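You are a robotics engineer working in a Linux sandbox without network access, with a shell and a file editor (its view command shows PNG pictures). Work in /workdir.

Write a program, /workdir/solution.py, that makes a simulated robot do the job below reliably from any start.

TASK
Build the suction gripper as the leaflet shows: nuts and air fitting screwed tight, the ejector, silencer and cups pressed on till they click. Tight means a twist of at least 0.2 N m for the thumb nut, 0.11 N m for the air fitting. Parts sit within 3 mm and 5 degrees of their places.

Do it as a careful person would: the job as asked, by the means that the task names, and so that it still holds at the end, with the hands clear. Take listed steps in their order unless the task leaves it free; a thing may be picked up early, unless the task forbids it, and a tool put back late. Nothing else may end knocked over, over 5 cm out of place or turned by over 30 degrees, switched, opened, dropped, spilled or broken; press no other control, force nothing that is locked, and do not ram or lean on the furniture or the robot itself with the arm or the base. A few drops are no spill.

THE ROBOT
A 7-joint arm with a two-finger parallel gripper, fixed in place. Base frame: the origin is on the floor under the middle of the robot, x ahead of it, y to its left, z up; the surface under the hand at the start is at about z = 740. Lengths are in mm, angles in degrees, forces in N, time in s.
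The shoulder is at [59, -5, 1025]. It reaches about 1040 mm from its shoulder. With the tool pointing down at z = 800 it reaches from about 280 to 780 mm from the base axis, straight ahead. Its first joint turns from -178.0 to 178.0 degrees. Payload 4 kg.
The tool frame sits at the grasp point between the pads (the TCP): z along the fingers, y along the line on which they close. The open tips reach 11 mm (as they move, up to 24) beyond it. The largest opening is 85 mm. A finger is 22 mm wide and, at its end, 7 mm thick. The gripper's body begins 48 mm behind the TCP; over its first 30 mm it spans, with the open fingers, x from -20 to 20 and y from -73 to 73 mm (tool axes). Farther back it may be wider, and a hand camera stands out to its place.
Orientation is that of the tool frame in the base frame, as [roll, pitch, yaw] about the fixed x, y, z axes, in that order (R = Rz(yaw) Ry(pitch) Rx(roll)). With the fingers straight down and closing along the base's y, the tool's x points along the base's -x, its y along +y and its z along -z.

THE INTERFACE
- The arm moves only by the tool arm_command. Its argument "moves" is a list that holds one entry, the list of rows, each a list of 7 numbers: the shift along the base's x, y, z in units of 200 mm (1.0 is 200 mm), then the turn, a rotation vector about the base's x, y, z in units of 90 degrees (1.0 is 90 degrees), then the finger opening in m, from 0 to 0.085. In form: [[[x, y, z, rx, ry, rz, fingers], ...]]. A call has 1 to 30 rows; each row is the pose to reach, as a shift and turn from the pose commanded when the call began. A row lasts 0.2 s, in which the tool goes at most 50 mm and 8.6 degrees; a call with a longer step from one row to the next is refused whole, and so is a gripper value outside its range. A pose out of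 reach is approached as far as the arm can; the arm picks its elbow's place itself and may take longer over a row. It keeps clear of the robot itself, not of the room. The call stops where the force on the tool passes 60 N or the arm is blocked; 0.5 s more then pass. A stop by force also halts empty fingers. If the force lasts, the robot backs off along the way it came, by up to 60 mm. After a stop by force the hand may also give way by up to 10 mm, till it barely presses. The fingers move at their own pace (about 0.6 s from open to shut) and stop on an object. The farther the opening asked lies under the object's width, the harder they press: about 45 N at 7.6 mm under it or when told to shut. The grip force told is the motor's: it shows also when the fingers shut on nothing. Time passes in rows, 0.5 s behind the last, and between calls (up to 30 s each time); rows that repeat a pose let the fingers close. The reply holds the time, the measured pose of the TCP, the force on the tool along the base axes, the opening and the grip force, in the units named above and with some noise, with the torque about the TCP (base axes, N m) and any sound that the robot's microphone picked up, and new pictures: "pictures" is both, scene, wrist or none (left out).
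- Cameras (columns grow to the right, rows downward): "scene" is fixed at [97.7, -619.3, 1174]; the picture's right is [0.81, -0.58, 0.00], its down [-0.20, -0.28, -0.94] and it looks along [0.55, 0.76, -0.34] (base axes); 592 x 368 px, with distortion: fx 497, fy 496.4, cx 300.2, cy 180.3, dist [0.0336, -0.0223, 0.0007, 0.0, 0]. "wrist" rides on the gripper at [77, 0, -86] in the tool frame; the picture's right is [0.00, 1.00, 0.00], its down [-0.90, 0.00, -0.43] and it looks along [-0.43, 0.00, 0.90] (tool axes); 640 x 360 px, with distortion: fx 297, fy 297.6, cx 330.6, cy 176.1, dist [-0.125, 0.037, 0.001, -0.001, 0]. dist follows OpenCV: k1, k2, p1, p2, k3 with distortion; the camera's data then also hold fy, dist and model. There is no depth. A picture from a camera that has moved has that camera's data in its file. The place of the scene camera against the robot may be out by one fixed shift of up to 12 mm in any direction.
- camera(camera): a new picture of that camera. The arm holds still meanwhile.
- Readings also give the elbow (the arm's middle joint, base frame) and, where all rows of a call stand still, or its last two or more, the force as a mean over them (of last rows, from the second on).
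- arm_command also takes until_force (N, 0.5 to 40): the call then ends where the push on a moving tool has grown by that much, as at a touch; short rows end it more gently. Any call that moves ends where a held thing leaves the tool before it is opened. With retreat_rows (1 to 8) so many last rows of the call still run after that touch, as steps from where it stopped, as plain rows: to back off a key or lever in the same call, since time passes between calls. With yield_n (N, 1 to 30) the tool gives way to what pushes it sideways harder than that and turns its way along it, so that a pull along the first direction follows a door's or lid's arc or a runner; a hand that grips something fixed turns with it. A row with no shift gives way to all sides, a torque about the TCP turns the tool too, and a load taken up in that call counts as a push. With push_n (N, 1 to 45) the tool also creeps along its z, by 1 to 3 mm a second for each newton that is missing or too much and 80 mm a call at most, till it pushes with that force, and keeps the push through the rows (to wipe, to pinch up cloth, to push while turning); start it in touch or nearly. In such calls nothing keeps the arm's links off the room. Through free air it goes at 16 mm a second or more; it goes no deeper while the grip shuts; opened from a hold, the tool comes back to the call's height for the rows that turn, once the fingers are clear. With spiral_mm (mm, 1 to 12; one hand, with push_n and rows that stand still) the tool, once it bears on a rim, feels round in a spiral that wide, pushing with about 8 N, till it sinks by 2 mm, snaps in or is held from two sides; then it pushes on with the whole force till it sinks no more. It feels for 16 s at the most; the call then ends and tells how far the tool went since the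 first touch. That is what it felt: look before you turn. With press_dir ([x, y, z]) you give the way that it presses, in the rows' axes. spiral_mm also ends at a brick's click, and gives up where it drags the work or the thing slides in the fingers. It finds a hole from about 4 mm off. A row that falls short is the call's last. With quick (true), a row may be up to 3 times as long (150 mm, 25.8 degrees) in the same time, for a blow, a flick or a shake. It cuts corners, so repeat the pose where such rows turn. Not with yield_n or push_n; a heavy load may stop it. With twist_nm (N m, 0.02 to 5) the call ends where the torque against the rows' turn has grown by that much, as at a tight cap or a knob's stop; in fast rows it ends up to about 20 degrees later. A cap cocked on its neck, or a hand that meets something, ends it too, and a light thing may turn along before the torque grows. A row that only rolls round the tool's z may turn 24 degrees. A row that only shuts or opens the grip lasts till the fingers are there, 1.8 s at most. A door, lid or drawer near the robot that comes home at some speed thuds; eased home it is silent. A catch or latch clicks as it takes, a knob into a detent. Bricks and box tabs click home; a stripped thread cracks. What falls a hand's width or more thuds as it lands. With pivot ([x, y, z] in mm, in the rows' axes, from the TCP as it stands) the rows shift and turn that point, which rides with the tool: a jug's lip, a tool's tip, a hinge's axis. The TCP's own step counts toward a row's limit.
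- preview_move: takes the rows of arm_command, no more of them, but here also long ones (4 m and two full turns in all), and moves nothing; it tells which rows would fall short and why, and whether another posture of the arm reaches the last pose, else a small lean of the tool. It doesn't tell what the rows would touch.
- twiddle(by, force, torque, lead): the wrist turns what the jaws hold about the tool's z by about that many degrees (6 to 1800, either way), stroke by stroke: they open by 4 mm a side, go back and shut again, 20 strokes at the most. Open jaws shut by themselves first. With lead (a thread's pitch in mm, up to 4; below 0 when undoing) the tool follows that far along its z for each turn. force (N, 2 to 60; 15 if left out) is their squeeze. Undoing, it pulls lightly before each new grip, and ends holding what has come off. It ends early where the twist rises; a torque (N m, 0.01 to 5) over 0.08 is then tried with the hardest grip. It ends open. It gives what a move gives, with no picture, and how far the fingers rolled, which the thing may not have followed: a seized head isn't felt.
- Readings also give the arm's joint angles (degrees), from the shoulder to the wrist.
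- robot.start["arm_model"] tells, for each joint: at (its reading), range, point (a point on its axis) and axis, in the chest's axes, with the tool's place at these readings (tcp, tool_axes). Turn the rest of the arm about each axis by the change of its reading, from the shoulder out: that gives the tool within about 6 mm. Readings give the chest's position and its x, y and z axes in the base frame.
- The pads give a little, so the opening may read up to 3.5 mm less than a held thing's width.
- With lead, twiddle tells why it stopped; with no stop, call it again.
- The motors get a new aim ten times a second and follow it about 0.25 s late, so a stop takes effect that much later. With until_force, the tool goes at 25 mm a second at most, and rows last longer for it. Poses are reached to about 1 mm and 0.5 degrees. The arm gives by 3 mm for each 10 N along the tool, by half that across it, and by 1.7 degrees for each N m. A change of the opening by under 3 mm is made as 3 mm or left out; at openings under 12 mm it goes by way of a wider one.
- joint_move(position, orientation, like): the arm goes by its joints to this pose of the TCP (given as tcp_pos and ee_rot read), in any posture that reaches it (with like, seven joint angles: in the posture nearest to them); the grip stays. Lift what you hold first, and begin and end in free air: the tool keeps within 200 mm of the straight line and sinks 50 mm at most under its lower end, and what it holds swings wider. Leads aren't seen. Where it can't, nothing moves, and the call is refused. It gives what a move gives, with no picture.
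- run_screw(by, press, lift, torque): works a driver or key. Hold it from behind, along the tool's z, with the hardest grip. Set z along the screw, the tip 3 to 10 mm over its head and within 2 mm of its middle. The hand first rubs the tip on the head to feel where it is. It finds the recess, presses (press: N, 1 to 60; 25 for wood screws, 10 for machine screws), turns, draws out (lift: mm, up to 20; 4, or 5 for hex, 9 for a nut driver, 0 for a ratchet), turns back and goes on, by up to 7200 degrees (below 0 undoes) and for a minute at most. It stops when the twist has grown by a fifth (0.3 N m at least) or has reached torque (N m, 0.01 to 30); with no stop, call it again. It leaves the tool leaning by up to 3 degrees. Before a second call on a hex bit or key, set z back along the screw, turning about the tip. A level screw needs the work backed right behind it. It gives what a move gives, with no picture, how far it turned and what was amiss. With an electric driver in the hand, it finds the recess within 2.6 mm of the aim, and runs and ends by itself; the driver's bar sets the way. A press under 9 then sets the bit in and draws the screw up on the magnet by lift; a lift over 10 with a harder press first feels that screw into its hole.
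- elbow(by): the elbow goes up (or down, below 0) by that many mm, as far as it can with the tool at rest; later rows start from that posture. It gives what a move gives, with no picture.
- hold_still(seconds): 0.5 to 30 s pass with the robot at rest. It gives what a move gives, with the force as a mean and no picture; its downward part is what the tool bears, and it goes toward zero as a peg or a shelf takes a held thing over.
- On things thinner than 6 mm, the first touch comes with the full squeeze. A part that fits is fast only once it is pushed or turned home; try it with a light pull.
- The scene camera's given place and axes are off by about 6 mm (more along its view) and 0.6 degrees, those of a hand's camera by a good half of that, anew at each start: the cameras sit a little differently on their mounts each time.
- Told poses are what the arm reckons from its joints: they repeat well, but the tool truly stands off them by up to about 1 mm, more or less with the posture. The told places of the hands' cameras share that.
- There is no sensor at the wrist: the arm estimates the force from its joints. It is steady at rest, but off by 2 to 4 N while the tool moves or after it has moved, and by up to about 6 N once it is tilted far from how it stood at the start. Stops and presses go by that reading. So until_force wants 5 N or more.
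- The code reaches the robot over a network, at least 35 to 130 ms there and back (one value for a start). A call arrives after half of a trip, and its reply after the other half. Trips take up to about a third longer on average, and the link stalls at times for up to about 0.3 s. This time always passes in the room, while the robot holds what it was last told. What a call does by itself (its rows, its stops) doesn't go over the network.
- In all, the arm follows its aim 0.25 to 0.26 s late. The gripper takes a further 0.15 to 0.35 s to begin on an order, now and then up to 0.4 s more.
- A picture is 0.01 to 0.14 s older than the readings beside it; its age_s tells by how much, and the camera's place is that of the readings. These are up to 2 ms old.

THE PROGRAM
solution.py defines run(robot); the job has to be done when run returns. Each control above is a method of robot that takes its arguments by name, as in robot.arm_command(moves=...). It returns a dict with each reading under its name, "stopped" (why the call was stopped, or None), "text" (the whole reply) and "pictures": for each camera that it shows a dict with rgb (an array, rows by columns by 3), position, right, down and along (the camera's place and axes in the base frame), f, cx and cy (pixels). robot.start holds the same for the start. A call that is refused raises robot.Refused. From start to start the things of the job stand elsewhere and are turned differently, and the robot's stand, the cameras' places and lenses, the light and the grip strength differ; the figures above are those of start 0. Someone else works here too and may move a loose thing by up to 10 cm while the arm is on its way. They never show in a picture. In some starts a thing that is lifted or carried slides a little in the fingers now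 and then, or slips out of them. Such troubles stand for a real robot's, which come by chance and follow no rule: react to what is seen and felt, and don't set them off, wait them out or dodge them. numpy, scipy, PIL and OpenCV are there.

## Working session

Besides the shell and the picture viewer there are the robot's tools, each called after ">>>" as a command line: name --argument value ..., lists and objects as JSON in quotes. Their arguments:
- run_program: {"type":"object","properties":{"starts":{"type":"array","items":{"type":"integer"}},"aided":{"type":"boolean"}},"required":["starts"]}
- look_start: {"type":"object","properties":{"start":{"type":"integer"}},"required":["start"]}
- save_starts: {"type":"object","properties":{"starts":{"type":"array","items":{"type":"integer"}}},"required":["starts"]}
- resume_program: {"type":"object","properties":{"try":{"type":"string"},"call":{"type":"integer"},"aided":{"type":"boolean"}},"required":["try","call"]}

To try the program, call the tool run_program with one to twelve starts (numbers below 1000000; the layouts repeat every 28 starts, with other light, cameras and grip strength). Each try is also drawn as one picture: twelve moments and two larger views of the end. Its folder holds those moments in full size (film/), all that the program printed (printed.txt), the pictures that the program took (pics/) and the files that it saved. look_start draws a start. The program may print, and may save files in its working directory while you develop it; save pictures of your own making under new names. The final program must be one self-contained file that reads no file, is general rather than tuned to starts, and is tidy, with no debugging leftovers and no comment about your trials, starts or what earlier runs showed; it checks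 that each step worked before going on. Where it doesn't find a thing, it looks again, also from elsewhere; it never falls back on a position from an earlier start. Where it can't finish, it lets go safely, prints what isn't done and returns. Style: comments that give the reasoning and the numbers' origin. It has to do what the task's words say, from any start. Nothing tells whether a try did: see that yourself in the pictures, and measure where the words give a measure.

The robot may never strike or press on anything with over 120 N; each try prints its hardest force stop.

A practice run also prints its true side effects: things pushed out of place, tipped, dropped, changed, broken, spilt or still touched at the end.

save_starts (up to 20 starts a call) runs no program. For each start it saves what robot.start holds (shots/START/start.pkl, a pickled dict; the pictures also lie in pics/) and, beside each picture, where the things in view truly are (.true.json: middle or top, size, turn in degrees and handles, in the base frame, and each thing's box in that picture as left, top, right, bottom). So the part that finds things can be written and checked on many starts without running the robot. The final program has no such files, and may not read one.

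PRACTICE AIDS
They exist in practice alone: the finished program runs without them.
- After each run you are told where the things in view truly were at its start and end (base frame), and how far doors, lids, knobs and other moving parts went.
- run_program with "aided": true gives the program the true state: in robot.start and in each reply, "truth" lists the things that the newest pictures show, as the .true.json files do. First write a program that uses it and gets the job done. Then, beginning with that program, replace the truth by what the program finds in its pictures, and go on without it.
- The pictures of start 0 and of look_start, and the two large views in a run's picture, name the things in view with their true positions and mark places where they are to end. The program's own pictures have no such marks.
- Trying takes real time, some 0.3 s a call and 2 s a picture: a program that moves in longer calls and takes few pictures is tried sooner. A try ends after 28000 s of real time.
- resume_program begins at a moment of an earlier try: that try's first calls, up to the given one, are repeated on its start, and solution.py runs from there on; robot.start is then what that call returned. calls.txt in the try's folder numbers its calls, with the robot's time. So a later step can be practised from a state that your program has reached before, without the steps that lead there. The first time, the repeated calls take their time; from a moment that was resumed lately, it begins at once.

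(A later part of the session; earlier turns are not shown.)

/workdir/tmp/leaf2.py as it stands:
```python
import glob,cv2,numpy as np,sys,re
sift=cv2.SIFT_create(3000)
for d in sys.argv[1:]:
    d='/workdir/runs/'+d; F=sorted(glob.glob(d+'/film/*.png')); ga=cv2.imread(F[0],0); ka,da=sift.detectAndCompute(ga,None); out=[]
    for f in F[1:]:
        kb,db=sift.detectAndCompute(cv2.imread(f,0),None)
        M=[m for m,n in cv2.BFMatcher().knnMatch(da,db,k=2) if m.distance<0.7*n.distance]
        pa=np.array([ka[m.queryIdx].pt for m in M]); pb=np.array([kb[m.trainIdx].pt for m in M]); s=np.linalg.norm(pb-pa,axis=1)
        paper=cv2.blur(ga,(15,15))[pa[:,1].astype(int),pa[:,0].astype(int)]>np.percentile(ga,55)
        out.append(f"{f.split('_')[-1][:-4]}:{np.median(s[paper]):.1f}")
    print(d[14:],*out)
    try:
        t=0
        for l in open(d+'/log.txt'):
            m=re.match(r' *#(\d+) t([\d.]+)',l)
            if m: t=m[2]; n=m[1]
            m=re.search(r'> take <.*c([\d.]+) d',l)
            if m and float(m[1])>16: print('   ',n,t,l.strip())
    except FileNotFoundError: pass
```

>>> run_program --starts '[389,417,445,381,409,437,374,402,373,372,370,366]'

```text
start 389: the program ran to its end; ended at 1540 s after 399 calls; force stops 0; side effects: none; picture: runs/031_start389/film.png
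truly, at the start (base frame, mm): gripper manifold middle [604.0, -20.0, 778.0], turned -90.0 degrees; bronze filter middle [448.0, 270.0, 757.0], turned 103.0 degrees; cup stem middle [700.0, 71.0, 779.0], turned 70.0 degrees; bronze filter middle [702.0, 251.0, 757.0], turned -90.0 degrees; cup stem middle [551.0, 173.0, 779.0], turned 150.0 degrees; bronze filter middle [644.0, 303.0, 748.0], turned 163.0 degrees; cup stem middle [704.0, -69.0, 779.0], turned 157.0 degrees; bronze filter middle [431.0, 221.0, 757.0], turned 72.0 degrees; cup stem middle [616.0, 220.0, 779.0], turned 5.0 degrees; clamp plate middle [443.0, -20.0, 770.0], turned -90.0 degrees; thumb nut middle [673.0, 171.0, 757.0], turned -173.0 degrees; thumb nut middle [496.0, 228.0, 757.0], turned 173.0 degrees; air fitting middle [743.0, -140.0, 751.0], turned -151.0 degrees; ejector cartridge middle [428.0, -264.0, 761.0], turned 68.0 degrees; silencer middle [451.0, -147.0, 761.0], turned 66.0 degrees; suction cup middle [602.0, -269.0, 765.0], turned 24.0 degrees
truly, at the end (base frame, mm): gripper manifold middle [604.0, -20.0, 778.0], turned -92.0 degrees; cup stem middle [558.0, 14.0, 807.0], turned 68.0 degrees; cup stem middle [609.0, -52.0, 807.0], turned 148.0 degrees; cup stem middle [557.0, -50.0, 807.0], turned 155.0 degrees; cup stem middle [610.0, 12.0, 807.0], turned 3.0 degrees; clamp plate middle [584.0, -18.0, 804.0], turned 88.0 degrees; thumb nut middle [581.0, -97.0, 805.0], turned 163.0 degrees; thumb nut middle [586.0, 59.0, 805.0], turned 148.0 degrees; air fitting middle [645.0, -61.0, 796.0], turned 155.0 degrees; ejector cartridge middle [648.0, 19.0, 793.0], turned 41.0 degrees; silencer middle [648.0, 19.0, 827.0], turned 31.0 degrees; suction cup middle [558.0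, 14.0, 842.0], turned 130.0 degrees; suction cup middle [557.0, -50.0, 842.0], turned -123.0 degrees; suction cup middle [609.0, -52.0, 842.0], turned -76.0 degrees; suction cup middle [610.0, 12.0, 842.0], turned 87.0 degrees; suction gripper kit board middle [558.0, -20.0, 749.0], turned -90.0 degrees
The suction gripper is built.
seats 17 real 1994 #207  hold what they should

start 417: the program ran to its end; ended at 1557 s after 405 calls; force stops 0; side effects: none; picture: runs/031_start417/film.png
truly, at the start (base frame, mm): gripper manifold middle [604.0, -20.0, 778.0], turned -90.0 degrees; bronze filter middle [448.0, 270.0, 757.0], turned 103.0 degrees; cup stem middle [700.0, 71.0, 779.0], turned 70.0 degrees; bronze filter middle [702.0, 251.0, 757.0], turned -90.0 degrees; cup stem middle [551.0, 173.0, 779.0], turned 150.0 degrees; bronze filter middle [644.0, 304.0, 748.0], turned 163.0 degrees; cup stem middle [704.0, -69.0, 779.0], turned 157.0 degrees; bronze filter middle [431.0, 221.0, 757.0], turned 72.0 degrees; cup stem middle [616.0, 220.0, 779.0], turned 6.0 degrees; clamp plate middle [443.0, -20.0, 770.0], turned -90.0 degrees; thumb nut middle [673.0, 171.0, 757.0], turned -173.0 degrees; thumb nut middle [496.0, 228.0, 757.0], turned 173.0 degrees; air fitting middle [743.0, -140.0, 751.0], turned -151.0 degrees; ejector cartridge middle [428.0, -264.0, 761.0], turned 68.0 degrees; silencer middle [451.0, -147.0, 761.0], turned 66.0 degrees; suction cup middle [602.0, -269.0, 765.0], turned 24.0 degrees
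truly, at the end (base frame, mm): gripper manifold middle [604.0, -20.0, 778.0], turned -91.0 degrees; cup stem middle [609.0, -52.0, 807.0], turned 69.0 degrees; cup stem middle [558.0, 13.0, 807.0], turned 145.0 degrees; cup stem middle [557.0, -52.0, 807.0], turned 157.0 degrees; cup stem middle [610.0, 12.0, 807.0], turned 4.0 degrees; clamp plate middle [583.0, -20.0, 804.0], turned 89.0 degrees; thumb nut middle [582.0, -98.0, 805.0], turned 161.0 degrees; thumb nut middle [584.0, 58.0, 805.0], turned 149.0 degrees; air fitting middle [645.0, -61.0, 796.0], turned 50.0 degrees; ejector cartridge middle [647.0, 19.0, 793.0], turned 40.0 degrees; silencer middle [647.0, 19.0, 827.0], turned 29.0 degrees; suction cup middle [558.0, 13.0, 842.0], turned 130.0 degrees; suction cup middle [557.0, -52.0, 842.0], turned -124.0 degrees; suction cup middle [609.0, -52.0, 842.0], turned -75.0 degrees; suction cup middle [610.0, 12.0, 842.0], turned 87.0 degrees; suction gripper kit board middle [558.0, -20.0, 749.0], turned -90.0 degrees
The suction gripper is built.
seats 17 real 2006 #108 s now the measured one

start 445: the program ran to its end; ended at 1538 s after 408 calls; force stops 0; side effects: none; picture: runs/031_start445/film.png
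truly, at the start (base frame, mm): gripper manifold middle [604.0, -20.0, 778.0], turned -90.0 degrees; bronze filter middle [448.0, 270.0, 757.0], turned 103.0 degrees; cup stem middle [700.0, 71.0, 779.0], turned 70.0 degrees; bronze filter middle [702.0, 251.0, 757.0], turned -90.0 degrees; cup stem middle [551.0, 173.0, 779.0], turned 150.0 degrees; bronze filter middle [644.0, 304.0, 748.0], turned 163.0 degrees; cup stem middle [704.0, -69.0, 779.0], turned 157.0 degrees; bronze filter middle [431.0, 221.0, 757.0], turned 72.0 degrees; cup stem middle [616.0, 220.0, 779.0], turned 6.0 degrees; clamp plate middle [443.0, -20.0, 770.0], turned -90.0 degrees; thumb nut middle [673.0, 171.0, 757.0], turned -173.0 degrees; thumb nut middle [496.0, 228.0, 757.0], turned 173.0 degrees; air fitting middle [743.0, -140.0, 751.0], turned -151.0 degrees; ejector cartridge middle [428.0, -264.0, 761.0], turned 68.0 degrees; silencer middle [451.0, -147.0, 761.0], turned 66.0 degrees; suction cup middle [602.0, -269.0, 765.0], turned 24.0 degrees
truly, at the end (base frame, mm): gripper manifold middle [604.0, -20.0, 778.0], turned -91.0 degrees; cup stem middle [558.0, 13.0, 807.0], turned 69.0 degrees; cup stem middle [610.0, 12.0, 807.0], turned 149.0 degrees; cup stem middle [557.0, -51.0, 807.0], turned 157.0 degrees; cup stem middle [609.0, -52.0, 807.0], turned 5.0 degrees; clamp plate middle [583.0, -19.0, 804.0], turned -91.0 degrees; thumb nut middle [582.0, -97.0, 805.0], turned 164.0 degrees; thumb nut middle [584.0, 59.0, 805.0], turned 149.0 degrees; air fitting middle [646.0, -60.0, 796.0], turned -142.0 degrees; ejector cartridge middle [647.0, 20.0, 793.0], turned 41.0 degrees; silencer middle [647.0, 20.0, 827.0], turned 12.0 degrees; suction cup middle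 [609.0, -52.0, 842.0], turned 54.0 degrees; suction cup middle [557.0, -51.0, 842.0], turned -124.0 degrees; suction cup middle [558.0, 13.0, 842.0], turned 0.0 degrees; suction cup middle [610.0, 12.0, 842.0], turned 87.0 degrees; suction gripper kit board middle [558.0, -20.0, 749.0], turned -90.0 degrees
The suction gripper is built.
seats 17 real 2007 #206  hold what they should; #216  hold what they should

start 381: the program ran to its end; ended at 1433 s after 375 calls; force stops 0; side effects: none; picture: runs/031_start381/film.png
truly, at the start (base frame, mm): gripper manifold middle [554.0, 180.0, 778.0], turned -90.0 degrees; bronze filter middle [327.0, 416.0, 747.0], turned -169.0 degrees; cup stem middle [672.0, 359.0, 779.0], turned -121.0 degrees; bronze filter middle [632.0, 300.0, 757.0], turned 172.0 degrees; cup stem middle [328.0, 332.0, 769.0], turned -6.0 degrees; bronze filter middle [687.0, 422.0, 748.0], turned 90.0 degrees; cup stem middle [477.0, 476.0, 779.0], turned 49.0 degrees; bronze filter middle [397.0, 488.0, 757.0], turned 129.0 degrees; cup stem middle [541.0, 305.0, 779.0], turned 147.0 degrees; clamp plate middle [375.0, 126.0, 770.0], turned 90.0 degrees; thumb nut middle [461.0, 146.0, 757.0], turned 169.0 degrees; thumb nut middle [394.0, 281.0, 757.0], turned -122.0 degrees; air fitting middle [353.0, -36.0, 761.0], turned -14.0 degrees; ejector cartridge middle [698.0, 212.0, 751.0], turned -151.0 degrees; silencer middle [711.0, -40.0, 751.0], turned 74.0 degrees; suction cup middle [452.0, 205.0, 765.0], turned -9.0 degrees
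truly, at the end (base frame, mm): gripper manifold middle [555.0, 180.0, 778.0], turned -90.0 degrees; cup stem middle [508.0, 149.0, 807.0], turned -121.0 degrees; cup stem middle [508.0, 212.0, 807.0], turned -6.0 degrees; cup stem middle [560.0, 149.0, 807.0], turned 48.0 degrees; cup stem middle [560.0, 213.0, 807.0], turned 146.0 degrees; clamp plate middle [534.0, 180.0, 804.0], turned 90.0 degrees; thumb nut middle [534.0, 102.0, 805.0], turned 149.0 degrees; thumb nut middle [534.0, 258.0, 805.0], turned -142.0 degrees; air fitting middle [597.0, 140.0, 796.0], turned -30.0 degrees; ejector cartridge middle [597.0, 220.0, 793.0], turned -54.0 degrees; silencer middle [597.0, 220.0, 827.0], turned -10.0 degrees; suction cup middle [560.0, 213.0, 842.0], turned 6.0 degrees; suction cup middle [508.0, 149.0, 842.0], turned 17.0 degrees; suction cup middle [560.0, 149.0, 842.0], turned 30.0 degrees; suction cup middle [508.0, 212.0, 842.0], turned 44.0 degrees; suction gripper kit board middle [508.0, 180.0, 749.0], turned -90.0 degrees
The suction gripper is built.
seats 17 real 1863

start 409: the program ran to its end; ended at 1462 s after 370 calls; force stops 0; side effects: none; picture: runs/031_start409/film.png
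truly, at the start (base frame, mm): gripper manifold middle [554.0, 180.0, 778.0], turned -90.0 degrees; bronze filter middle [327.0, 416.0, 747.0], turned -169.0 degrees; cup stem middle [672.0, 359.0, 779.0], turned -121.0 degrees; bronze filter middle [632.0, 300.0, 757.0], turned 172.0 degrees; cup stem middle [328.0, 332.0, 769.0], turned -6.0 degrees; bronze filter middle [687.0, 422.0, 748.0], turned 90.0 degrees; cup stem middle [477.0, 476.0, 779.0], turned 49.0 degrees; bronze filter middle [397.0, 488.0, 757.0], turned 129.0 degrees; cup stem middle [541.0, 305.0, 779.0], turned 147.0 degrees; clamp plate middle [375.0, 126.0, 770.0], turned 90.0 degrees; thumb nut middle [461.0, 146.0, 757.0], turned 169.0 degrees; thumb nut middle [394.0, 281.0, 757.0], turned -122.0 degrees; air fitting middle [353.0, -36.0, 761.0], turned -14.0 degrees; ejector cartridge middle [698.0, 212.0, 751.0], turned -151.0 degrees; silencer middle [711.0, -40.0, 751.0], turned 74.0 degrees; suction cup middle [452.0, 205.0, 765.0], turned -9.0 degrees
truly, at the end (base frame, mm): gripper manifold middle [554.0, 181.0, 778.0], turned -90.0 degrees; cup stem middle [507.0, 149.0, 807.0], turned -121.0 degrees; cup stem middle [507.0, 213.0, 807.0], turned -6.0 degrees; cup stem middle [559.0, 149.0, 807.0], turned 48.0 degrees; cup stem middle [559.0, 213.0, 807.0], turned 145.0 degrees; clamp plate middle [533.0, 181.0, 804.0], turned 90.0 degrees; thumb nut middle [533.0, 103.0, 805.0], turned 149.0 degrees; thumb nut middle [534.0, 259.0, 805.0], turned -139.0 degrees; air fitting middle [596.0, 140.0, 796.0], turned -26.0 degrees; ejector cartridge middle [597.0, 220.0, 793.0], turned -54.0 degrees; silencer middle [597.0, 220.0, 827.0], turned -15.0 degrees; suction cup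 middle [559.0, 149.0, 842.0], turned -24.0 degrees; suction cup middle [507.0, 149.0, 842.0], turned 19.0 degrees; suction cup middle [559.0, 213.0, 842.0], turned 120.0 degrees; suction cup middle [507.0, 213.0, 842.0], turned 44.0 degrees; suction gripper kit board middle [508.0, 180.0, 749.0], turned -90.0 degrees
The suction gripper is built.
seats 17 real 1875

start 437: the program ran to its end; ended at 1426 s after 373 calls; force stops 0; side effects: none; picture: runs/031_start437/film.png
truly, at the start (base frame, mm): gripper manifold middle [554.0, 180.0, 778.0], turned -90.0 degrees; bronze filter middle [327.0, 416.0, 747.0], turned -169.0 degrees; cup stem middle [672.0, 359.0, 779.0], turned -121.0 degrees; bronze filter middle [632.0, 300.0, 757.0], turned 172.0 degrees; cup stem middle [328.0, 332.0, 769.0], turned -6.0 degrees; bronze filter middle [687.0, 422.0, 748.0], turned 90.0 degrees; cup stem middle [477.0, 476.0, 779.0], turned 49.0 degrees; bronze filter middle [397.0, 488.0, 757.0], turned 129.0 degrees; cup stem middle [541.0, 305.0, 779.0], turned 147.0 degrees; clamp plate middle [375.0, 126.0, 770.0], turned 90.0 degrees; thumb nut middle [461.0, 146.0, 757.0], turned 169.0 degrees; thumb nut middle [394.0, 281.0, 757.0], turned -122.0 degrees; air fitting middle [353.0, -36.0, 761.0], turned -14.0 degrees; ejector cartridge middle [698.0, 212.0, 751.0], turned -151.0 degrees; silencer middle [711.0, -40.0, 751.0], turned 74.0 degrees; suction cup middle [452.0, 205.0, 765.0], turned -9.0 degrees
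truly, at the end (base frame, mm): gripper manifold middle [554.0, 181.0, 778.0], turned -90.0 degrees; cup stem middle [507.0, 149.0, 807.0], turned -121.0 degrees; cup stem middle [507.0, 213.0, 807.0], turned -6.0 degrees; cup stem middle [559.0, 149.0, 807.0], turned 49.0 degrees; cup stem middle [559.0, 213.0, 807.0], turned 146.0 degrees; clamp plate middle [532.0, 181.0, 804.0], turned 90.0 degrees; thumb nut middle [533.0, 103.0, 805.0], turned 148.0 degrees; thumb nut middle [533.0, 259.0, 805.0], turned -145.0 degrees; air fitting middle [596.0, 140.0, 796.0], turned 141.0 degrees; ejector cartridge middle [596.0, 220.0, 794.0], turned -54.0 degrees; silencer middle [596.0, 220.0, 827.0], turned -11.0 degrees; suction cup middle [559.0, 149.0, 842.0], turned 6.0 degrees; suction cup middle [507.0, 149.0, 842.0], turned -10.0 degrees; suction cup middle [559.0, 213.0, 842.0], turned 121.0 degrees; suction cup middle [507.0, 213.0, 842.0], turned 44.0 degrees; suction gripper kit board middle [508.0, 180.0, 749.0], turned -90.0 degrees
The suction gripper is built.
seats 17 real 1926

start 374: the program ran to its end; ended at 1491 s after 380 calls; force stops 0; side effects: none; picture: runs/031_start374/film.png
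truly, at the start (base frame, mm): gripper manifold middle [604.0, 80.0, 778.0], turned -90.0 degrees; bronze filter middle [409.0, 202.0, 757.0], turned 36.0 degrees; cup stem middle [454.0, 378.0, 779.0], turned 115.0 degrees; bronze filter middle [682.0, 327.0, 757.0], turned -30.0 degrees; cup stem middle [381.0, 325.0, 769.0], turned 85.0 degrees; bronze filter middle [594.0, 363.0, 757.0], turned 88.0 degrees; cup stem middle [668.0, 413.0, 768.0], turned 10.0 degrees; bronze filter middle [402.0, 362.0, 757.0], turned 167.0 degrees; cup stem middle [475.0, 303.0, 779.0], turned -149.0 degrees; clamp plate middle [443.0, 80.0, 770.0], turned -90.0 degrees; thumb nut middle [507.0, 362.0, 757.0], turned -123.0 degrees; thumb nut middle [711.0, 150.0, 757.0], turned -124.0 degrees; air fitting middle [682.0, -170.0, 761.0], turned 28.0 degrees; ejector cartridge middle [766.0, -74.0, 751.0], turned 177.0 degrees; silencer middle [714.0, -117.0, 761.0], turned 123.0 degrees; suction cup middle [478.0, -138.0, 765.0], turned 178.0 degrees
truly, at the end (base frame, mm): gripper manifold middle [605.0, 80.0, 778.0], turned -91.0 degrees; cup stem middle [610.0, 112.0, 807.0], turned 84.0 degrees; cup stem middle [557.0, 49.0, 807.0], turned -107.0 degrees; cup stem middle [558.0, 113.0, 807.0], turned -150.0 degrees; clamp plate middle [583.0, 81.0, 804.0], turned -91.0 degrees; thumb nut middle [585.0, 159.0, 805.0], turned -148.0 degrees; thumb nut middle [582.0, 3.0, 805.0], turned -149.0 degrees; air fitting middle [646.0, 40.0, 796.0], turned -12.0 degrees; ejector cartridge middle [647.0, 120.0, 793.0], turned -93.0 degrees; silencer middle [647.0, 120.0, 827.0], turned 16.0 degrees; suction cup middle [610.0, 112.0, 842.0], turned -62.0 degrees; suction cup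 middle [609.0, 48.0, 842.0], turned -24.0 degrees; suction cup middle [558.0, 113.0, 842.0], turned -31.0 degrees; suction cup middle [557.0, 49.0, 842.0], turned -58.0 degrees; suction gripper kit board middle [558.0, 80.0, 749.0], turned -90.0 degrees
The suction gripper is built.
seats 17 real 1949 #227  hold what they should

start 402: the program ran to its end; ended at 1442 s after 370 calls; force stops 0; side effects: none; picture: runs/031_start402/film.png
truly, at the start (base frame, mm): gripper manifold middle [604.0, 80.0, 778.0], turned -90.0 degrees; bronze filter middle [409.0, 202.0, 757.0], turned 36.0 degrees; cup stem middle [454.0, 378.0, 779.0], turned 115.0 degrees; bronze filter middle [682.0, 327.0, 757.0], turned -30.0 degrees; cup stem middle [381.0, 325.0, 769.0], turned 85.0 degrees; bronze filter middle [594.0, 363.0, 757.0], turned 88.0 degrees; cup stem middle [668.0, 413.0, 768.0], turned 10.0 degrees; bronze filter middle [402.0, 362.0, 757.0], turned 167.0 degrees; cup stem middle [475.0, 303.0, 779.0], turned -149.0 degrees; clamp plate middle [443.0, 80.0, 770.0], turned -90.0 degrees; thumb nut middle [507.0, 362.0, 757.0], turned -123.0 degrees; thumb nut middle [711.0, 150.0, 757.0], turned -124.0 degrees; air fitting middle [682.0, -170.0, 761.0], turned 28.0 degrees; ejector cartridge middle [766.0, -74.0, 751.0], turned 177.0 degrees; silencer middle [714.0, -117.0, 761.0], turned 123.0 degrees; suction cup middle [478.0, -138.0, 765.0], turned 178.0 degrees
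truly, at the end (base frame, mm): gripper manifold middle [605.0, 81.0, 778.0], turned -91.0 degrees; cup stem middle [609.0, 49.0, 807.0], turned 110.0 degrees; cup stem middle [610.0, 113.0, 807.0], turned 84.0 degrees; cup stem middle [557.0, 49.0, 807.0], turned -107.0 degrees; cup stem middle [558.0, 113.0, 807.0], turned -150.0 degrees; clamp plate middle [584.0, 81.0, 804.0], turned -91.0 degrees; thumb nut middle [585.0, 159.0, 805.0], turned -146.0 degrees; thumb nut middle [583.0, 3.0, 805.0], turned -147.0 degrees; air fitting middle [646.0, 40.0, 796.0], turned 3.0 degrees; ejector cartridge middle [647.0, 120.0, 793.0], turned -71.0 degrees; silencer middle [647.0, 120.0, 827.0], turned -162.0 degrees; suction cup middle [609.0, 49.0, 842.0], turned -167.0 degrees; suction cup middle [610.0, 113.0, 842.0], turned 66.0 degrees; suction cup middle [558.0, 113.0, 842.0], turned -31.0 degrees; suction cup middle [557.0, 49.0, 842.0], turned -59.0 degrees; suction gripper kit board middle [558.0, 80.0, 749.0], turned -90.0 degrees
The suction gripper is built.
seats 17 real 1892 #197 the hand met something

start 373: the program ran to its end; ended at 2168 s after 635 calls; force stops 0; side effects: none; picture: runs/031_start373/film.png
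truly, at the start (base frame, mm): gripper manifold middle [604.0, 130.0, 778.0], turned -90.0 degrees; bronze filter middle [652.0, 449.0, 747.0], turned -82.0 degrees; cup stem middle [716.0, 197.0, 779.0], turned -121.0 degrees; bronze filter middle [698.0, 426.0, 757.0], turned -21.0 degrees; cup stem middle [517.0, 494.0, 749.0], turned 36.0 degrees; bronze filter middle [645.0, 343.0, 757.0], turned 176.0 degrees; cup stem middle [600.0, 465.0, 766.0], turned 3.0 degrees; bronze filter middle [434.0, 392.0, 757.0], turned 72.0 degrees; cup stem middle [710.0, 299.0, 779.0], turned -66.0 degrees; clamp plate middle [399.0, 106.0, 767.0], turned -88.0 degrees; thumb nut middle [512.0, 122.0, 757.0], turned -75.0 degrees; thumb nut middle [516.0, 367.0, 757.0], turned -105.0 degrees; air fitting middle [413.0, -80.0, 761.0], turned -152.0 degrees; ejector cartridge middle [691.0, -144.0, 761.0], turned -34.0 degrees; silencer middle [470.0, -131.0, 762.0], turned -29.0 degrees; suction cup middle [641.0, -136.0, 765.0], turned 26.0 degrees
truly, at the end (base frame, mm): gripper manifold middle [604.0, 130.0, 778.0], turned -91.0 degrees; cup stem middle [609.0, 161.0, 807.0], turned -118.0 degrees; cup stem middle [556.0, 98.0, 807.0], turned -20.0 degrees; cup stem middle [557.0, 162.0, 807.0], turned -153.0 degrees; clamp plate middle [583.0, 130.0, 804.0], turned 89.0 degrees; thumb nut middle [582.0, 52.0, 805.0], turned -94.0 degrees; thumb nut middle [584.0, 208.0, 805.0], turned -129.0 degrees; air fitting middle [645.0, 89.0, 796.0], turned 172.0 degrees; ejector cartridge middle [647.0, 169.0, 793.0], turned 153.0 degrees; silencer middle [647.0, 169.0, 827.0], turned -164.0 degrees; suction cup middle [557.0, 162.0, 842.0], turned 117.0 degrees; suction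 cup middle [556.0, 98.0, 842.0], turned -155.0 degrees; suction cup middle [608.0, 97.0, 842.0], turned -33.0 degrees; suction cup middle [609.0, 161.0, 842.0], turned -173.0 degrees; suction gripper kit board middle [558.0, 130.0, 749.0], turned -90.0 degrees; suction gripper leaflet middle [874.0, 54.0, 873.0], turned -89.0 degrees
The suction gripper is built.
seats 17 real 2762 #201 does not find its seat; #357 does not find its seat; #381 s now the measured one; #407 not where it should be

start 372: the program ran to its end; ended at 1464 s after 387 calls; force stops 0; side effects: none; picture: runs/031_start372/film.png
truly, at the start (base frame, mm): gripper manifold middle [600.0, 152.0, 778.0], turned 1.0 degrees; bronze filter middle [481.0, 315.0, 757.0], turned 97.0 degrees; cup stem middle [385.0, 390.0, 769.0], turned -6.0 degrees; bronze filter middle [661.0, 294.0, 757.0], turned 54.0 degrees; cup stem middle [540.0, 416.0, 779.0], turned 91.0 degrees; bronze filter middle [441.0, 535.0, 747.0], turned -115.0 degrees; cup stem middle [712.0, 295.0, 779.0], turned -83.0 degrees; bronze filter middle [705.0, 394.0, 757.0], turned -36.0 degrees; cup stem middle [558.0, 465.0, 779.0], turned -72.0 degrees; clamp plate middle [444.0, 190.0, 770.0], turned -91.0 degrees; thumb nut middle [662.0, 490.0, 757.0], turned -43.0 degrees; thumb nut middle [594.0, 292.0, 757.0], turned -29.0 degrees; air fitting middle [609.0, 39.0, 761.0], turned 3.0 degrees; ejector cartridge middle [706.0, -17.0, 761.0], turned 73.0 degrees; silencer middle [545.0, 275.0, 761.0], turned 100.0 degrees; suction cup middle [613.0, -99.0, 765.0], turned -138.0 degrees
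truly, at the end (base frame, mm): gripper manifold middle [601.0, 152.0, 778.0], turned 1.0 degrees; cup stem middle [569.0, 157.0, 807.0], turned -6.0 degrees; cup stem middle [633.0, 158.0, 807.0], turned 90.0 degrees; cup stem middle [634.0, 106.0, 807.0], turned -83.0 degrees; cup stem middle [570.0, 105.0, 807.0], turned -71.0 degrees; clamp plate middle [602.0, 131.0, 804.0], turned -179.0 degrees; thumb nut middle [680.0, 132.0, 805.0], turned -51.0 degrees; thumb nut middle [524.0, 131.0, 805.0], turned -50.0 degrees; air fitting middle [641.0, 195.0, 796.0], turned 130.0 degrees; ejector cartridge middle [561.0, 194.0, 793.0], turned 4.0 degrees; silencer middle [561.0, 194.0, 827.0], turned 128.0 degrees; suction cup middle [569.0, 157.0, 842.0], turned -108.0 degrees; suction cup middle [634.0, 106.0, 842.0], turned -29.0 degrees; suction cup middle [633.0, 158.0, 842.0], turned 75.0 degrees; suction cup middle [570.0, 105.0, 842.0], turned 0.0 degrees; suction gripper kit board middle [559.0, 187.0, 749.0], turned -91.0 degrees
The suction gripper is built.
seats 17 real 2075

start 370: the program ran to its end; ended at 1600 s after 429 calls; force stops 0; side effects: none; picture: runs/031_start370/film.png
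truly, at the start (base frame, mm): gripper manifold middle [604.0, 80.0, 778.0], turned -90.0 degrees; bronze filter middle [490.0, 269.0, 757.0], turned 14.0 degrees; cup stem middle [793.0, 373.0, 749.0], turned 84.0 degrees; bronze filter middle [718.0, 14.0, 757.0], turned -31.0 degrees; cup stem middle [704.0, 86.0, 779.0], turned 88.0 degrees; bronze filter middle [693.0, 167.0, 757.0], turned -127.0 degrees; cup stem middle [783.0, 286.0, 753.0], turned -90.0 degrees; bronze filter middle [424.0, 399.0, 747.0], turned -6.0 degrees; cup stem middle [409.0, 265.0, 779.0], turned 149.0 degrees; clamp plate middle [443.0, 80.0, 770.0], turned -90.0 degrees; thumb nut middle [383.0, 320.0, 749.0], turned 52.0 degrees; thumb nut middle [517.0, 387.0, 757.0], turned -44.0 degrees; air fitting middle [674.0, -202.0, 761.0], turned -33.0 degrees; ejector cartridge middle [415.0, -167.0, 761.0], turned 59.0 degrees; silencer middle [615.0, -92.0, 761.0], turned 81.0 degrees; suction cup middle [497.0, -65.0, 765.0], turned -91.0 degrees
truly, at the end (base frame, mm): gripper manifold middle [604.0, 80.0, 778.0], turned -91.0 degrees; cup stem middle [556.0, 50.0, 807.0], turned 92.0 degrees; cup stem middle [610.0, 113.0, 807.0], turned 87.0 degrees; cup stem middle [558.0, 114.0, 807.0], turned -110.0 degrees; cup stem middle [608.0, 49.0, 807.0], turned 148.0 degrees; clamp plate middle [583.0, 82.0, 804.0], turned 89.0 degrees; thumb nut middle [581.0, 3.0, 805.0], turned 33.0 degrees; thumb nut middle [585.0, 159.0, 805.0], turned -68.0 degrees; air fitting middle [645.0, 40.0, 796.0], turned 139.0 degrees; ejector cartridge middle [647.0, 120.0, 793.0], turned 168.0 degrees; silencer middle [647.0, 120.0, 827.0], turned -79.0 degrees; suction cup middle [610.0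, 113.0, 842.0], turned 14.0 degrees; suction cup middle [556.0, 50.0, 842.0], turned 148.0 degrees; suction cup middle [608.0, 49.0, 842.0], turned -98.0 degrees; suction cup middle [558.0, 114.0, 842.0], turned 124.0 degrees; suction gripper kit board middle [558.0, 80.0, 749.0], turned -90.0 degrees
The suction gripper is built.
seats 17 real 2134

start 366: the program ran to its end; ended at 1586 s after 422 calls; force stops 0; side effects: none; picture: runs/031_start366/film.png
truly, at the start (base frame, mm): gripper manifold middle [582.0, 1.0, 778.0], turned -99.0 degrees; bronze filter middle [727.0, 163.0, 750.0], turned 15.0 degrees; cup stem middle [423.0, 364.0, 749.0], turned 38.0 degrees; bronze filter middle [712.0, -34.0, 757.0], turned -149.0 degrees; cup stem middle [478.0, 172.0, 779.0], turned 1.0 degrees; bronze filter middle [704.0, 258.0, 757.0], turned -169.0 degrees; cup stem middle [390.0, 238.0, 779.0], turned 174.0 degrees; bronze filter middle [566.0, 158.0, 757.0], turned 109.0 degrees; cup stem middle [598.0, 271.0, 779.0], turned 99.0 degrees; clamp plate middle [438.0, -17.0, 770.0], turned -89.0 degrees; thumb nut middle [628.0, 190.0, 757.0], turned -160.0 degrees; thumb nut middle [486.0, 313.0, 747.0], turned -44.0 degrees; air fitting middle [564.0, -149.0, 761.0], turned 47.0 degrees; ejector cartridge middle [770.0, -305.0, 751.0], turned 179.0 degrees; silencer middle [465.0, -143.0, 761.0], turned -72.0 degrees; suction cup middle [711.0, -84.0, 765.0], turned 61.0 degrees
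truly, at the end (base frame, mm): gripper manifold middle [583.0, 1.0, 778.0], turned -101.0 degrees; cup stem middle [530.0, -21.0, 807.0], turned -20.0 degrees; cup stem middle [542.0, 42.0, 807.0], turned -13.0 degrees; cup stem middle [581.0, -31.0, 807.0], turned 173.0 degrees; cup stem middle [593.0, 32.0, 807.0], turned 97.0 degrees; clamp plate middle [562.0, 6.0, 804.0], turned 79.0 degrees; thumb nut middle [576.0, 82.0, 805.0], turned 176.0 degrees; thumb nut middle [548.0, -71.0, 805.0], turned -1.0 degrees; air fitting middle [616.0, -46.0, 796.0], turned 143.0 degrees; ejector cartridge middle [631.0, 33.0, 794.0], turned -151.0 degrees; silencer middle [631.0, 33.0, 827.0], turned 5.0 degrees; suction cup middle [593.0, 32.0, 842.0], turned 91.0 degrees; suction cup middle [530.0, -21.0, 842.0], turned -138.0 degrees; suction cup middle [581.0, -31.0, 842.0], turned -73.0 degrees; suction cup middle [542.0, 42.0, 842.0], turned 149.0 degrees; suction gripper kit board middle [553.0, -16.0, 749.0], turned -89.0 degrees
The suction gripper is built.
seats 17 real 2146 #134 s now the measured one; #221  hold what they should; #258 s now the measured one
```

```bash
cd /workdir/tmp && python3 leaf2.py $(cd ../runs; ls -d 031_*) | cut -c1-220
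```

```text
031_start366 48s:0.3 111s:0.3 170s:0.3 213s:0.3 302s:0.3 379s:0.3 539s:0.3 784s:0.3 1198s:0.3 1407s:0.3 1586s:0.0
    293 1250.1 > take <ejector [ 769.5 -305.3  750.1] ax[  3 100   2] s0.52> <G1 [ 764.  -300.2  771.3] lean41 yaw-97 w22/35 c20.9 d0.0>
031_start370 49s:0.3 111s:0.3 162s:0.3 236s:0.3 330s:0.3 409s:0.3 569s:0.3 916s:0.3 1262s:0.3 1402s:0.3 1600s:0.0
    118 335.0 > take <stem [783.5 286.1 752.1] ax[100  -3   3] s0.22> <G2 [776.8 286.3 769.1] lean22 yaw-2 w12/25 c24.7 d0.0>
    131 370.0 > take <stem [555.4 314.4 758.9] ax[ 55 -82 -16] s0.37> <G1 [564.  301.6 778.1] lean29 yaw-56 w12/25 c16.3 d0.0>
    156 437.4 > take <stem [792.8 373.5 748.5] ax[ 97  11 -19] s0.26> <G2 [791.  373.3 768.4] lean29 yaw7 w12/25 c28.9 d0.0>
    258 1057.6 > take <air fitting [ 674.4 -202.9  760.8] ax[-91 -42  -2] s0.43> <G2 [ 676.  -202.2  777. ] lean1 yaw25 w21/34 c24.5 d0.0>
031_start372 35s:0.3 100s:0.2 134s:0.3 192s:0.3 242s:0.3 341s:0.2 429s:0.2 714s:0.2 975s:0.2 1325s:0.2 1464s:0.0
    77 227.1 > take <filter [481.3 314.9 756.5] ax[  0   0 100] s0.52> <G1 [481.3 313.6 778.6] lean20 yaw90 w15/28 c16.6 d0.0>
    214 937.5 > take <air fitting [608.9  36.9 760.3] ax[-100   -3    1] s0.44> <G2 [607.2  31.7 779.7] lean15 yaw2 w21/34 c25.8 d0.0>
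    254 1125.4 > take <ejector [707.8 -17.2 760.5] ax[-29 -96   1] s0.48> <G1 [709.4 -30.4 780.9] lean42 yaw68 w22/35 c20.7 d0.0>
    282 1198.8 > take <silencer [546.5 276.9 761.7] ax[ 20 -98   2] s0.41> <G2 [546.4 277.3 777.7] lean1 yaw101 w23/36 c24.0 d0.0>
031_start373 49s:0.3 147s:0.3 209s:0.3 298s:0.3 460s:0.3 667s:0.4 1033s:0.3 1210s:0.3 1507s:0.2 1949s:0.4 2168s:0.0
    77 235.0 > take <filter [652.4 448.3 747.1] ax[  0   0 100] s0.47> <G1 [652.4 444.9 768.6] lean30 yaw-90 w15/28 c16.1 d0.0>
    241 638.0 > take <stem [518.3 493.4 749.2] ax[  3  99 -16] s0.26> <G2 [518.2 489.6 769.1] lean11 yaw88 w12/25 c24.2 d0.0>
    503 1810.2 > take <ejector [ 691.  -143.3  761.2] ax[-56 -83   1] s0.51> <G2 [ 688.8 -146.6  777.3] lean0 yaw56 w22/35 c28.3 d0.0>
031_start374 35s:0.3 112s:0.3 145s:0.3 188s:0.3 266s:0.3 337s:0.3 467s:0.3 760s:0.2 1018s:0.2 1400s:0.3 1491s:0.0
    223 1070.0 > take <ejector [765.8 -74.  750.8] ax[  6 100   1] s0.51> <G2 [760.8 -73.7 764.4] lean20 yaw-3 w55/66 c37.3 d0.0>
    239 1118.2 > take <ejector [743.8  -8.5 751.1] ax[  7 100   6] s0.50> <G2 [742.7  -8.5 764.5] lean20 yaw-4 w55/66 c35.9 d0.0>
031_start381 35s:0.3 111s:0.3 145s:0.3 180s:0.3 227s:0.3 325s:0.3 405s:0.3 582s:0.3 866s:0.3 1234s:0.3 1433s:0.0
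    66 202.6 > take <filter [687.  422.4 747.7] ax[100   2   2] s0.55> <G1 [675.9 422.1 768.2] lean31 yaw-179 w15/28 c27.4 d5.9>
    224 1041.8 > take <ejector [698.1 212.7 750.8] ax[ 47 -88   2] s0.54> <G2 [694.  208.  772.4] lean26 yaw116 w22/29 c38.7 d0.0>
    266 1150.5 > take <silencer [711.1 -39.9 751.8] ax[-96  29   1] s0.43> <G2 [694.4 -40.8 772.8] lean18 yaw-18 w23/36 c36.6 d0.0>
031_start389 35s:0.3 111s:0.4 146s:0.3 191s:0.3 274s:0.3 347s:0.3 494s:0.3 791s:0.3 1025s:1.7 1445s:1.7 1540s:1.7
    64 208.4 > take <filter [644.4 302.4 748.6] ax[-25 -97   2] s0.46> <G2 [645.3 306.1 768.8] lean9 yaw-104 w15/28 c29.4 d0.0>
    76 243.9 > take <filter [ 520.7 -197.   757.9] ax[29 95  6] s0.51> <G1 [ 523.7 -187.5  777.8] lean27 yaw73 w15/28 c19.3 d5.5>
    203 930.7 > take <air fitting [ 743.4 -139.8  751.2] ax[-51  86   7] s0.46> <G2 [ 734.  -142.6  768.3] lean40 yaw17 w32/43 c69.7 d0.0>
    213 956.5 > take <air fitting [ 744.5 -139.4  750.8] ax[-52  86   2] s0.44> <G2 [ 744.9 -139.3  769. ] lean10 yaw-163 w32/43 c101.6 d0.0>
    257 1165.1 > take <ejector [ 428.5 -265.   760.7] ax[-93  38  -1] s0.54> <G1 [ 412.7 -264.9  782.3] lean25 yaw155 w22/35 c19.8 d0.0>
    290 1255.7 > take <silencer [ 450.7 -147.2  762.3] ax[-91  42   5] s0.42> <G2 [ 451.5 -147.6  778.3] lean3 yaw-25 w23/36 c24.0 d0.0>
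031_start402 36s:0.3 109s:0.3 143s:0.3 185s:0.3 235s:0.3 330s:0.3 411s:0.3 591s:0.3 875s:0.3 1268s:0.3 1442s:0.0
    193 885.6 > take <air fitting [ 684.7 -162.8  767.6] ax[-14  21 -97] s0.34> <G2 [ 672.7 -163.1  783.8] lean31 yaw165 w21/34 c25.3 d0.6>
    203 912.4 > take <air fitting [ 684.8 -166.   760.8] ax[-60  80   1] s0.42> <G1 [ 679.1 -158.3  778.9] lean39 yaw127 w21/34 c17.6 d0.0>
    233 1087.9 > take <ejector [766.  -73.9 750.7] ax[  6 100   3] s0.53> <G2 [761.1 -74.2 764.4] lean20 yaw4 w55/66 c37.4 d0.0>
031_start409 36s:0.3 112s:0.4 147s:0.4 183s:0.4 232s:0.4 330s:0.4 414s:0.3 589s:0.3 884s:0.3 1256s:0.4 1462s:0.0
    66 207.6 > take <filter [686.4 421.9 747.4] ax[-100    0    2] s0.56> <G1 [673.4 421.8 768.1] lean39 yaw-180 w15/28 c24.9 d5.7>
    223 1066.1 > take <ejector [697.5 212.2 750.5] ax[ 47 -88   3] s0.54> <G2 [691.1 211.6 772.4] lean26 yaw116 w22/29 c41.5 d0.0>
    264 1177.2 > take <silencer [710.3 -40.3 751.5] ax[-96  28   2] s0.45> <G2 [692.  -40.7 772.4] lean17 yaw-18 w23/36 c36.6 d0.0>
031_start417 34s:0.3 109s:0.3 145s:0.3 212s:0.3 273s:0.3 385s:0.3 484s:0.3 845s:0.3 1132s:0.7 1475s:0.7 1557s:0.7
    64 206.6 > take <filter [643.9 302.4 747.9] ax[-27 -96   4] s0.48> <G2 [644.7 305.  768.1] lean18 yaw74 w15/28 c30.2 d0.5>
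    76 239.9 > take <filter [ 502.8 -215.5  757.4] ax[-70 -71   4] s0.53> <G1 [ 492.6 -225.9  775.9] lean48 yaw-134 w15/28 c19.5 d5.3>
    221 982.9 > take <air fitting [ 743.1 -140.1  750.6] ax[-51  86   1] s0.50> <G2 [ 739.2 -141.3  771.9] lean20 yaw17 w32/43 c68.8 d0.0>
    264 1188.6 > take <ejector [ 428.2 -264.5  760.5] ax[-93  38   0] s0.55> <G1 [ 412.5 -264.4  782.1] lean25 yaw155 w22/35 c19.8 d0.0>
    297 1277.8 > take <silencer [ 450.5 -147.3  761.6] ax[-91  41   0] s0.42> <G2 [ 450.4 -147.3  777.6] lean0 yaw-24 w23/36 c24.0 d0.0>
031_start437 33s:0.3 110s:0.3 144s:0.3 179s:0.4 226s:0.3 325s:0.4 406s:0.3 580s:0.3 864s:0.3 1219s:0.3 1426s:0.0
    66 202.4 > take <filter [686.6 422.2 747.7] ax[100   2   3] s0.52> <G1 [675.3 422.  768. ] lean31 yaw-179 w15/22 c26.4 d5.9>
    223 1036.3 > take <ejector [697.7 212.4 750.6] ax[ 47 -88   3] s0.55> <G2 [691.3 211.8 772.6] lean26 yaw116 w22/29 c41.5 d0.0>
    264 1142.6 > take <silencer [710.6 -39.6 751.4] ax[-96  28   0] s0.44> <G2 [693.8 -40.6 772.3] lean18 yaw-17 w23/36 c36.6 d0.0>
031_start445 34s:0.3 108s:0.3 144s:0.3 188s:0.3 269s:0.3 340s:0.3 488s:0.3 775s:0.3 1010s:0.4 1457s:0.4 1538s:0.2
    64 205.6 > take <filter [643.8 303.  748.9] ax[30 -4 95] s0.36> <G1 [652.  294.5 771.3] lean47 yaw90 w15/28 c19.5 d0.0>
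    77 238.0 > take <filter [ 519.4 -193.7  757.8] ax[44 90  0] s0.54> <G1 [ 514.2 -204.2  777.9] lean30 yaw-116 w15/28 c20.0 d5.0>
    202 915.7 > take <air fitting [ 743.7 -138.7  751. ] ax[-51  86   2] s0.48> <G2 [ 734.3 -141.5  768.1] lean40 yaw16 w32/43 c69.1 d0.0>
    212 943.0 > take <air fitting [ 743.5 -138.5  751. ] ax[-52  85   4] s0.50> <G2 [ 736.5 -140.7  771.1] lean20 yaw18 w32/43 c98.3 d0.0>
    222 969.8 > take <air fitting [ 743.6 -138.2  751. ] ax[-52  85   4] s0.51> <G2 [ 734.3 -141.1  768.1] lean40 yaw17 w32/43 c103.3 d0.0>
    264 1168.7 > take <ejector [ 429.  -264.1  760.9] ax[-93  38  -1] s0.56> <G1 [ 413.1 -264.   782.4] lean25 yaw155 w22/35 c19.8 d0.0>
    297 1256.5 > take <silencer [ 451.1 -146.5  762.1] ax[-91  40  -1] s0.41> <G2 [ 450.9 -146.4  778.1] lean1 yaw-24 w23/36 c24.0 d0.0>
```

```bash
cd /workdir/runs && for s in 389 417 445 374 402 366; do echo "=========== $s"; grep -n -B7 -A1 '!!' 031_start$s/log.txt | cut -c1-210; done
```

```text
=========== 389
413- < plan_grasp <G2 [ 734.  -142.6  768.3] lean40 yaw17 w32/43 c69.7 d0.0>
414- > in_the_way <air fitting [ 743.4 -139.8  751.2] ax[-51  86   7] s0.46> <G2 [ 734.  -142.6  768.3] lean40 yaw17 w32/43 c69.7 d0.0>
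415- > take <air fitting [ 743.4 -139.8  751.2] ax[-51  86   7] s0.46> <G2 [ 734.  -142.6  768.3] lean40 yaw17 w32/43 c69.7 d0.0>
416-  #204 t937.3 arm_c 11  [ 734.1 -142.5  847.9] F [ 1.2 -0.6 -0.5] w43.2 g0.1    
417-  #205 t941.9 arm_c 20 {'until_force': 9} [ 734.7 -142.9  773.9] F [0.8 0.2 0.1] w43.2 g0.1    
418-  #206 t943.5 arm_c 5 {'until_force': 8} [ 734.3 -142.4  768.5] F [-0.3  0.   0.8] w43.2 g0.1    
419-  #207 t945.2 arm_c 1  [ 734.4 -142.1  768.3] F [ 0.5 -0.3 -0.2] w34.1 g29.5    
420:  !! take Mishap('the fingers do not hold what they should')
421- > recover
=========== 417
215-  #103 t317.8 arm_c 19  [550.9 172.5 817.7] F [ 0.7  1.  -0.8] w25.6 g0.1    
216-  #104 t319.4 arm_c 5 {'until_force': 9} [550.6 172.5 804.1] F [-0.9  1.   0.7] w25.6 g0.0    
217-  #105 t321.2 arm_c 6 {'until_force': 8} [550.6 172.5 797.8] F [0.  0.7 0.6] w25.6 g0.0    
218-  #106 t322.4 arm_c 1  [550.5 172.5 798. ] F [0.  0.8 1.1] w12.8 g33.4    
219-  #107 t323.6 arm_c 3  [551.1 172.9 810.2] F [-0.9  2.4 -3.9] w12.8 g34.4    
220-> hover stem (-32, 4.5)
221- #108 t325.5 arm_c 13  [562.8 149.5 861.9] F [-1.1  1.6 -0.3] w0.0 g27.0  PIC  stopped in row 4: the held thing left the tool; the commanded pose is now the measured one
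222: !! hover Mishap('stopped in row 4: the held thing left the tool; the commanded pose is now the measured one')
223-PRINT Mishap: stopped in row 4: the held thing left the tool; the commanded pose is now the measured one
=========== 445
412- < plan_grasp <G2 [ 734.3 -141.5  768.1] lean40 yaw16 w32/43 c69.1 d0.0>
413- > in_the_way <air fitting [ 743.7 -138.7  751. ] ax[-51  86   2] s0.48> <G2 [ 734.3 -141.5  768.1] lean40 yaw16 w32/43 c69.1 d0.0>
414- > take <air fitting [ 743.7 -138.7  751. ] ax[-51  86   2] s0.48> <G2 [ 734.3 -141.5  768.1] lean40 yaw16 w32/43 c69.1 d0.0>
415-  #203 t923.6 arm_c 11  [ 733.9 -141.5  847.8] F [-1.2  0.   1.1] w43.6 g0.2    
416-  #204 t928.2 arm_c 20 {'until_force': 9} [ 734.3 -141.4  773.8] F [-2.6  0.8  1.9] w43.6 g0.0    
417-  #205 t929.7 arm_c 5 {'until_force': 8} [ 734.2 -141.6  768.5] F [-3.1 -0.8  2.3] w43.6 g0.2    
418-  #206 t930.9 arm_c 1  [ 734.5 -141.3  768.5] F [-3.1 -0.5  1.6] w34.0 g34.9    
419:  !! take Mishap('the fingers do not hold what they should')
420- > recover
--
430- < plan_grasp <G2 [ 736.5 -140.7  771.1] lean20 yaw18 w32/43 c98.3 d0.0>
431- > in_the_way <air fitting [ 743.5 -138.5  751. ] ax[-52  85   4] s0.50> <G2 [ 736.5 -140.7  771.1] lean20 yaw18 w32/43 c98.3 d0.0>
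432- > take <air fitting [ 743.5 -138.5  751. ] ax[-52  85   4] s0.50> <G2 [ 736.5 -140.7  771.1] lean20 yaw18 w32/43 c98.3 d0.0>
433-  #213 t950.1 arm_c 9  [ 736.2 -140.6  850.2] F [-1.5  0.1 -0.1] w42.8 g0.0    
434-  #214 t954.6 arm_c 20 {'until_force': 9} [ 736.6 -140.5  776.7] F [-0.7 -0.8  1.7] w42.8 g0.1    
435-  #215 t956.2 arm_c 5 {'until_force': 8} [ 736.6 -140.7  771.4] F [-3.2  0.1  3.2] w42.8 g0.4    
436-  #216 t957.8 arm_c 1  [ 736.1 -140.7  771. ] F [-2.2 -0.1  2.4] w34.0 g34.2    
437:  !! take Mishap('the fingers do not hold what they should')
438- > recover
=========== 374
451-  < plan_grasp <G2 [760.8 -73.7 764.4] lean20 yaw-3 w55/66 c37.3 d0.0>
452-  < plan_grasp <G1 [ 707.2 -121.8  780.5] lean28 yaw-147 w23/36 c14.4 d0.1>
453- > take <ejector [765.8 -74.  750.8] ax[  6 100   1] s0.51> <G2 [760.8 -73.7 764.4] lean20 yaw-3 w55/66 c37.3 d0.0>
454-  #224 t1076.6 arm_c 6  [761.4 -74.2 844.4] F [-1.  -1.3  3. ] w66.4 g0.1    
455-  #225 t1081.2 arm_c 20 {'until_force': 9} [760.8 -74.  770.2] F [-0.6 -0.2  4.7] w66.4 g0.1    
456-  #226 t1082.9 arm_c 5 {'until_force': 8} [760.6 -73.5 764.4] F [-0.7 -1.   4.2] w66.4 g0.1    
457-  #227 t1084.5 arm_c 1  [760.7 -73.6 766.2] F [-0.7  0.5  5. ] w0.0 g30.8    
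458:  !! take Mishap('the fingers do not hold what they should')
459- > recover
=========== 402
395- < plan_grasp <G2 [ 672.7 -163.1  783.8] lean31 yaw165 w21/34 c25.3 d0.6>
396- > in_the_way <air fitting [ 684.7 -162.8  767.6] ax[-14  21 -97] s0.34> <G2 [ 672.7 -163.1  783.8] lean31 yaw165 w21/34 c25.3 d0.6>
397- > take <air fitting [ 684.7 -162.8  767.6] ax[-14  21 -97] s0.34> <G2 [ 672.7 -163.1  783.8] lean31 yaw165 w21/34 c25.3 d0.6>
398-  #194 t893.3 arm_c 22  [ 669.  -155.4  826.7] F [-0.3  0.1 -1.6] w33.7 g0.0    
399-  #195 t895.1 arm_c 6  [ 671.1 -166.4  803.2] F [ 0.4 -0.6 -1.3] w33.7 g0.1    
400-  #196 t896.6 arm_c 5 {'until_force': 9} [ 671.8 -165.9  791.3] F [-0.9 -2.3  2.7] w34.0 g0.8    
401-  #197 t898.4 arm_c 6 {'until_force': 8} [ 672.9 -167.5  790. ] F [-2.6 -4.1  8.4] w34.4 g2.6    
402:  !! take Mishap('the hand met something')
403- > recover
=========== 366
272-  #129 t388.2 arm_c 18  [477.  172.  817.4] F [ 0.3 -0.7  1.3] w25.6 g0.1    
273-  #130 t389.8 arm_c 5 {'until_force': 9} [477.4 172.2 803.6] F [ 1.2 -0.4  1.1] w25.6 g0.1    
274-  #131 t391.4 arm_c 5 {'until_force': 8} [476.9 172.  797.9] F [ 1.9 -0.1  0.4] w25.6 g0.1    
275-  #132 t392.8 arm_c 1  [476.8 172.  798. ] F [ 1.8 -0.2  0.6] w12.8 g29.2    
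276-  #133 t394.0 arm_c 3  [477.2 172.  810. ] F [ 1.3  0.2 -0.5] w12.8 g29.1    
277-> hover stem (-32, -47.5)
278- #134 t395.8 arm_c 12  [495.9 142.4 861.5] F [ 1.3 -0.6 -0.9] w0.0 g24.2  PIC  stopped in row 5: the held thing left the tool; the commanded pose is now the measured one
279: !! hover Mishap('stopped in row 5: the held thing left the tool; the commanded pose is now the measured one')
280-PRINT Mishap: stopped in row 5: the held thing left the tool; the commanded pose is now the measured one
--
441- < plan_grasp <G0 [484.8 312.6 768.5] lean0 yaw90 w28/41 c0.7 d0.0>
442- > in_the_way <thumb nut [484.8 312.6 746.3] ax[  0   0 100] s0.51> <G0 [484.8 312.6 768.5] lean0 yaw90 w28/41 c0.7 d0.0>
443- > take <thumb nut [484.8 312.6 746.3] ax[  0   0 100] s0.51> <G0 [484.8 312.6 768.5] lean0 yaw90 w28/41 c0.7 d0.0>
444-  #218 t798.3 arm_c 12  [484.5 312.3 788. ] F [ 0.9 -0.3 -0.4] w41.2 g0.2    
445-  #219 t799.9 arm_c 5 {'until_force': 9} [485.  312.4 774.4] F [ 0.8 -1.   0.3] w41.2 g0.1    
446-  #220 t801.5 arm_c 5 {'until_force': 8} [485.  312.6 768.8] F [1.3 0.1 0.9] w41.2 g0.0    
447-  #221 t802.9 arm_c 1  [485.  312.6 768.8] F [1.3 0.1 0.9] w0.0 g16.4    
448:  !! take Mishap('the fingers do not hold what they should')
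449- > recover
--
511-  #254 t1068.4 arm_c 5 {'until_force': 9} [ 568.8 -155.9  783.3] F [-0.3 -1.3  0.3] w34.4 g0.0    
512-  #255 t1070.0 arm_c 5 {'until_force': 8} [ 568.4 -156.3  777.7] F [ 0.1 -0.7  0.6] w34.4 g0.0    
513-  #256 t1071.2 arm_c 1  [ 568.4 -156.3  777.6] F [ 0.2 -0.5  0.6] w21.6 g29.0    
514-  #257 t1072.3 arm_c 3  [ 568.4 -156.   789.7] F [ 0.4 -0.9 -0.3] w21.6 g28.7    
515- > put_down
516-  < plan_put_down <G1 [ 526.1 -235.   775.3] lean60 yaw-135 w21/33 c2.4 d0.0>
517-  #258 t1074.2 arm_c 20  [ 564.9 -165.   818.5] F [ 1.   0.1 -0.2] w0.0 g23.5    stopped in row 4: the held thing left the tool; the commanded pose is now the measured one
518:  !! put_down Mishap('stopped in row 4: the held thing left the tool; the commanded pose is now the measured one')
519- > recover
```

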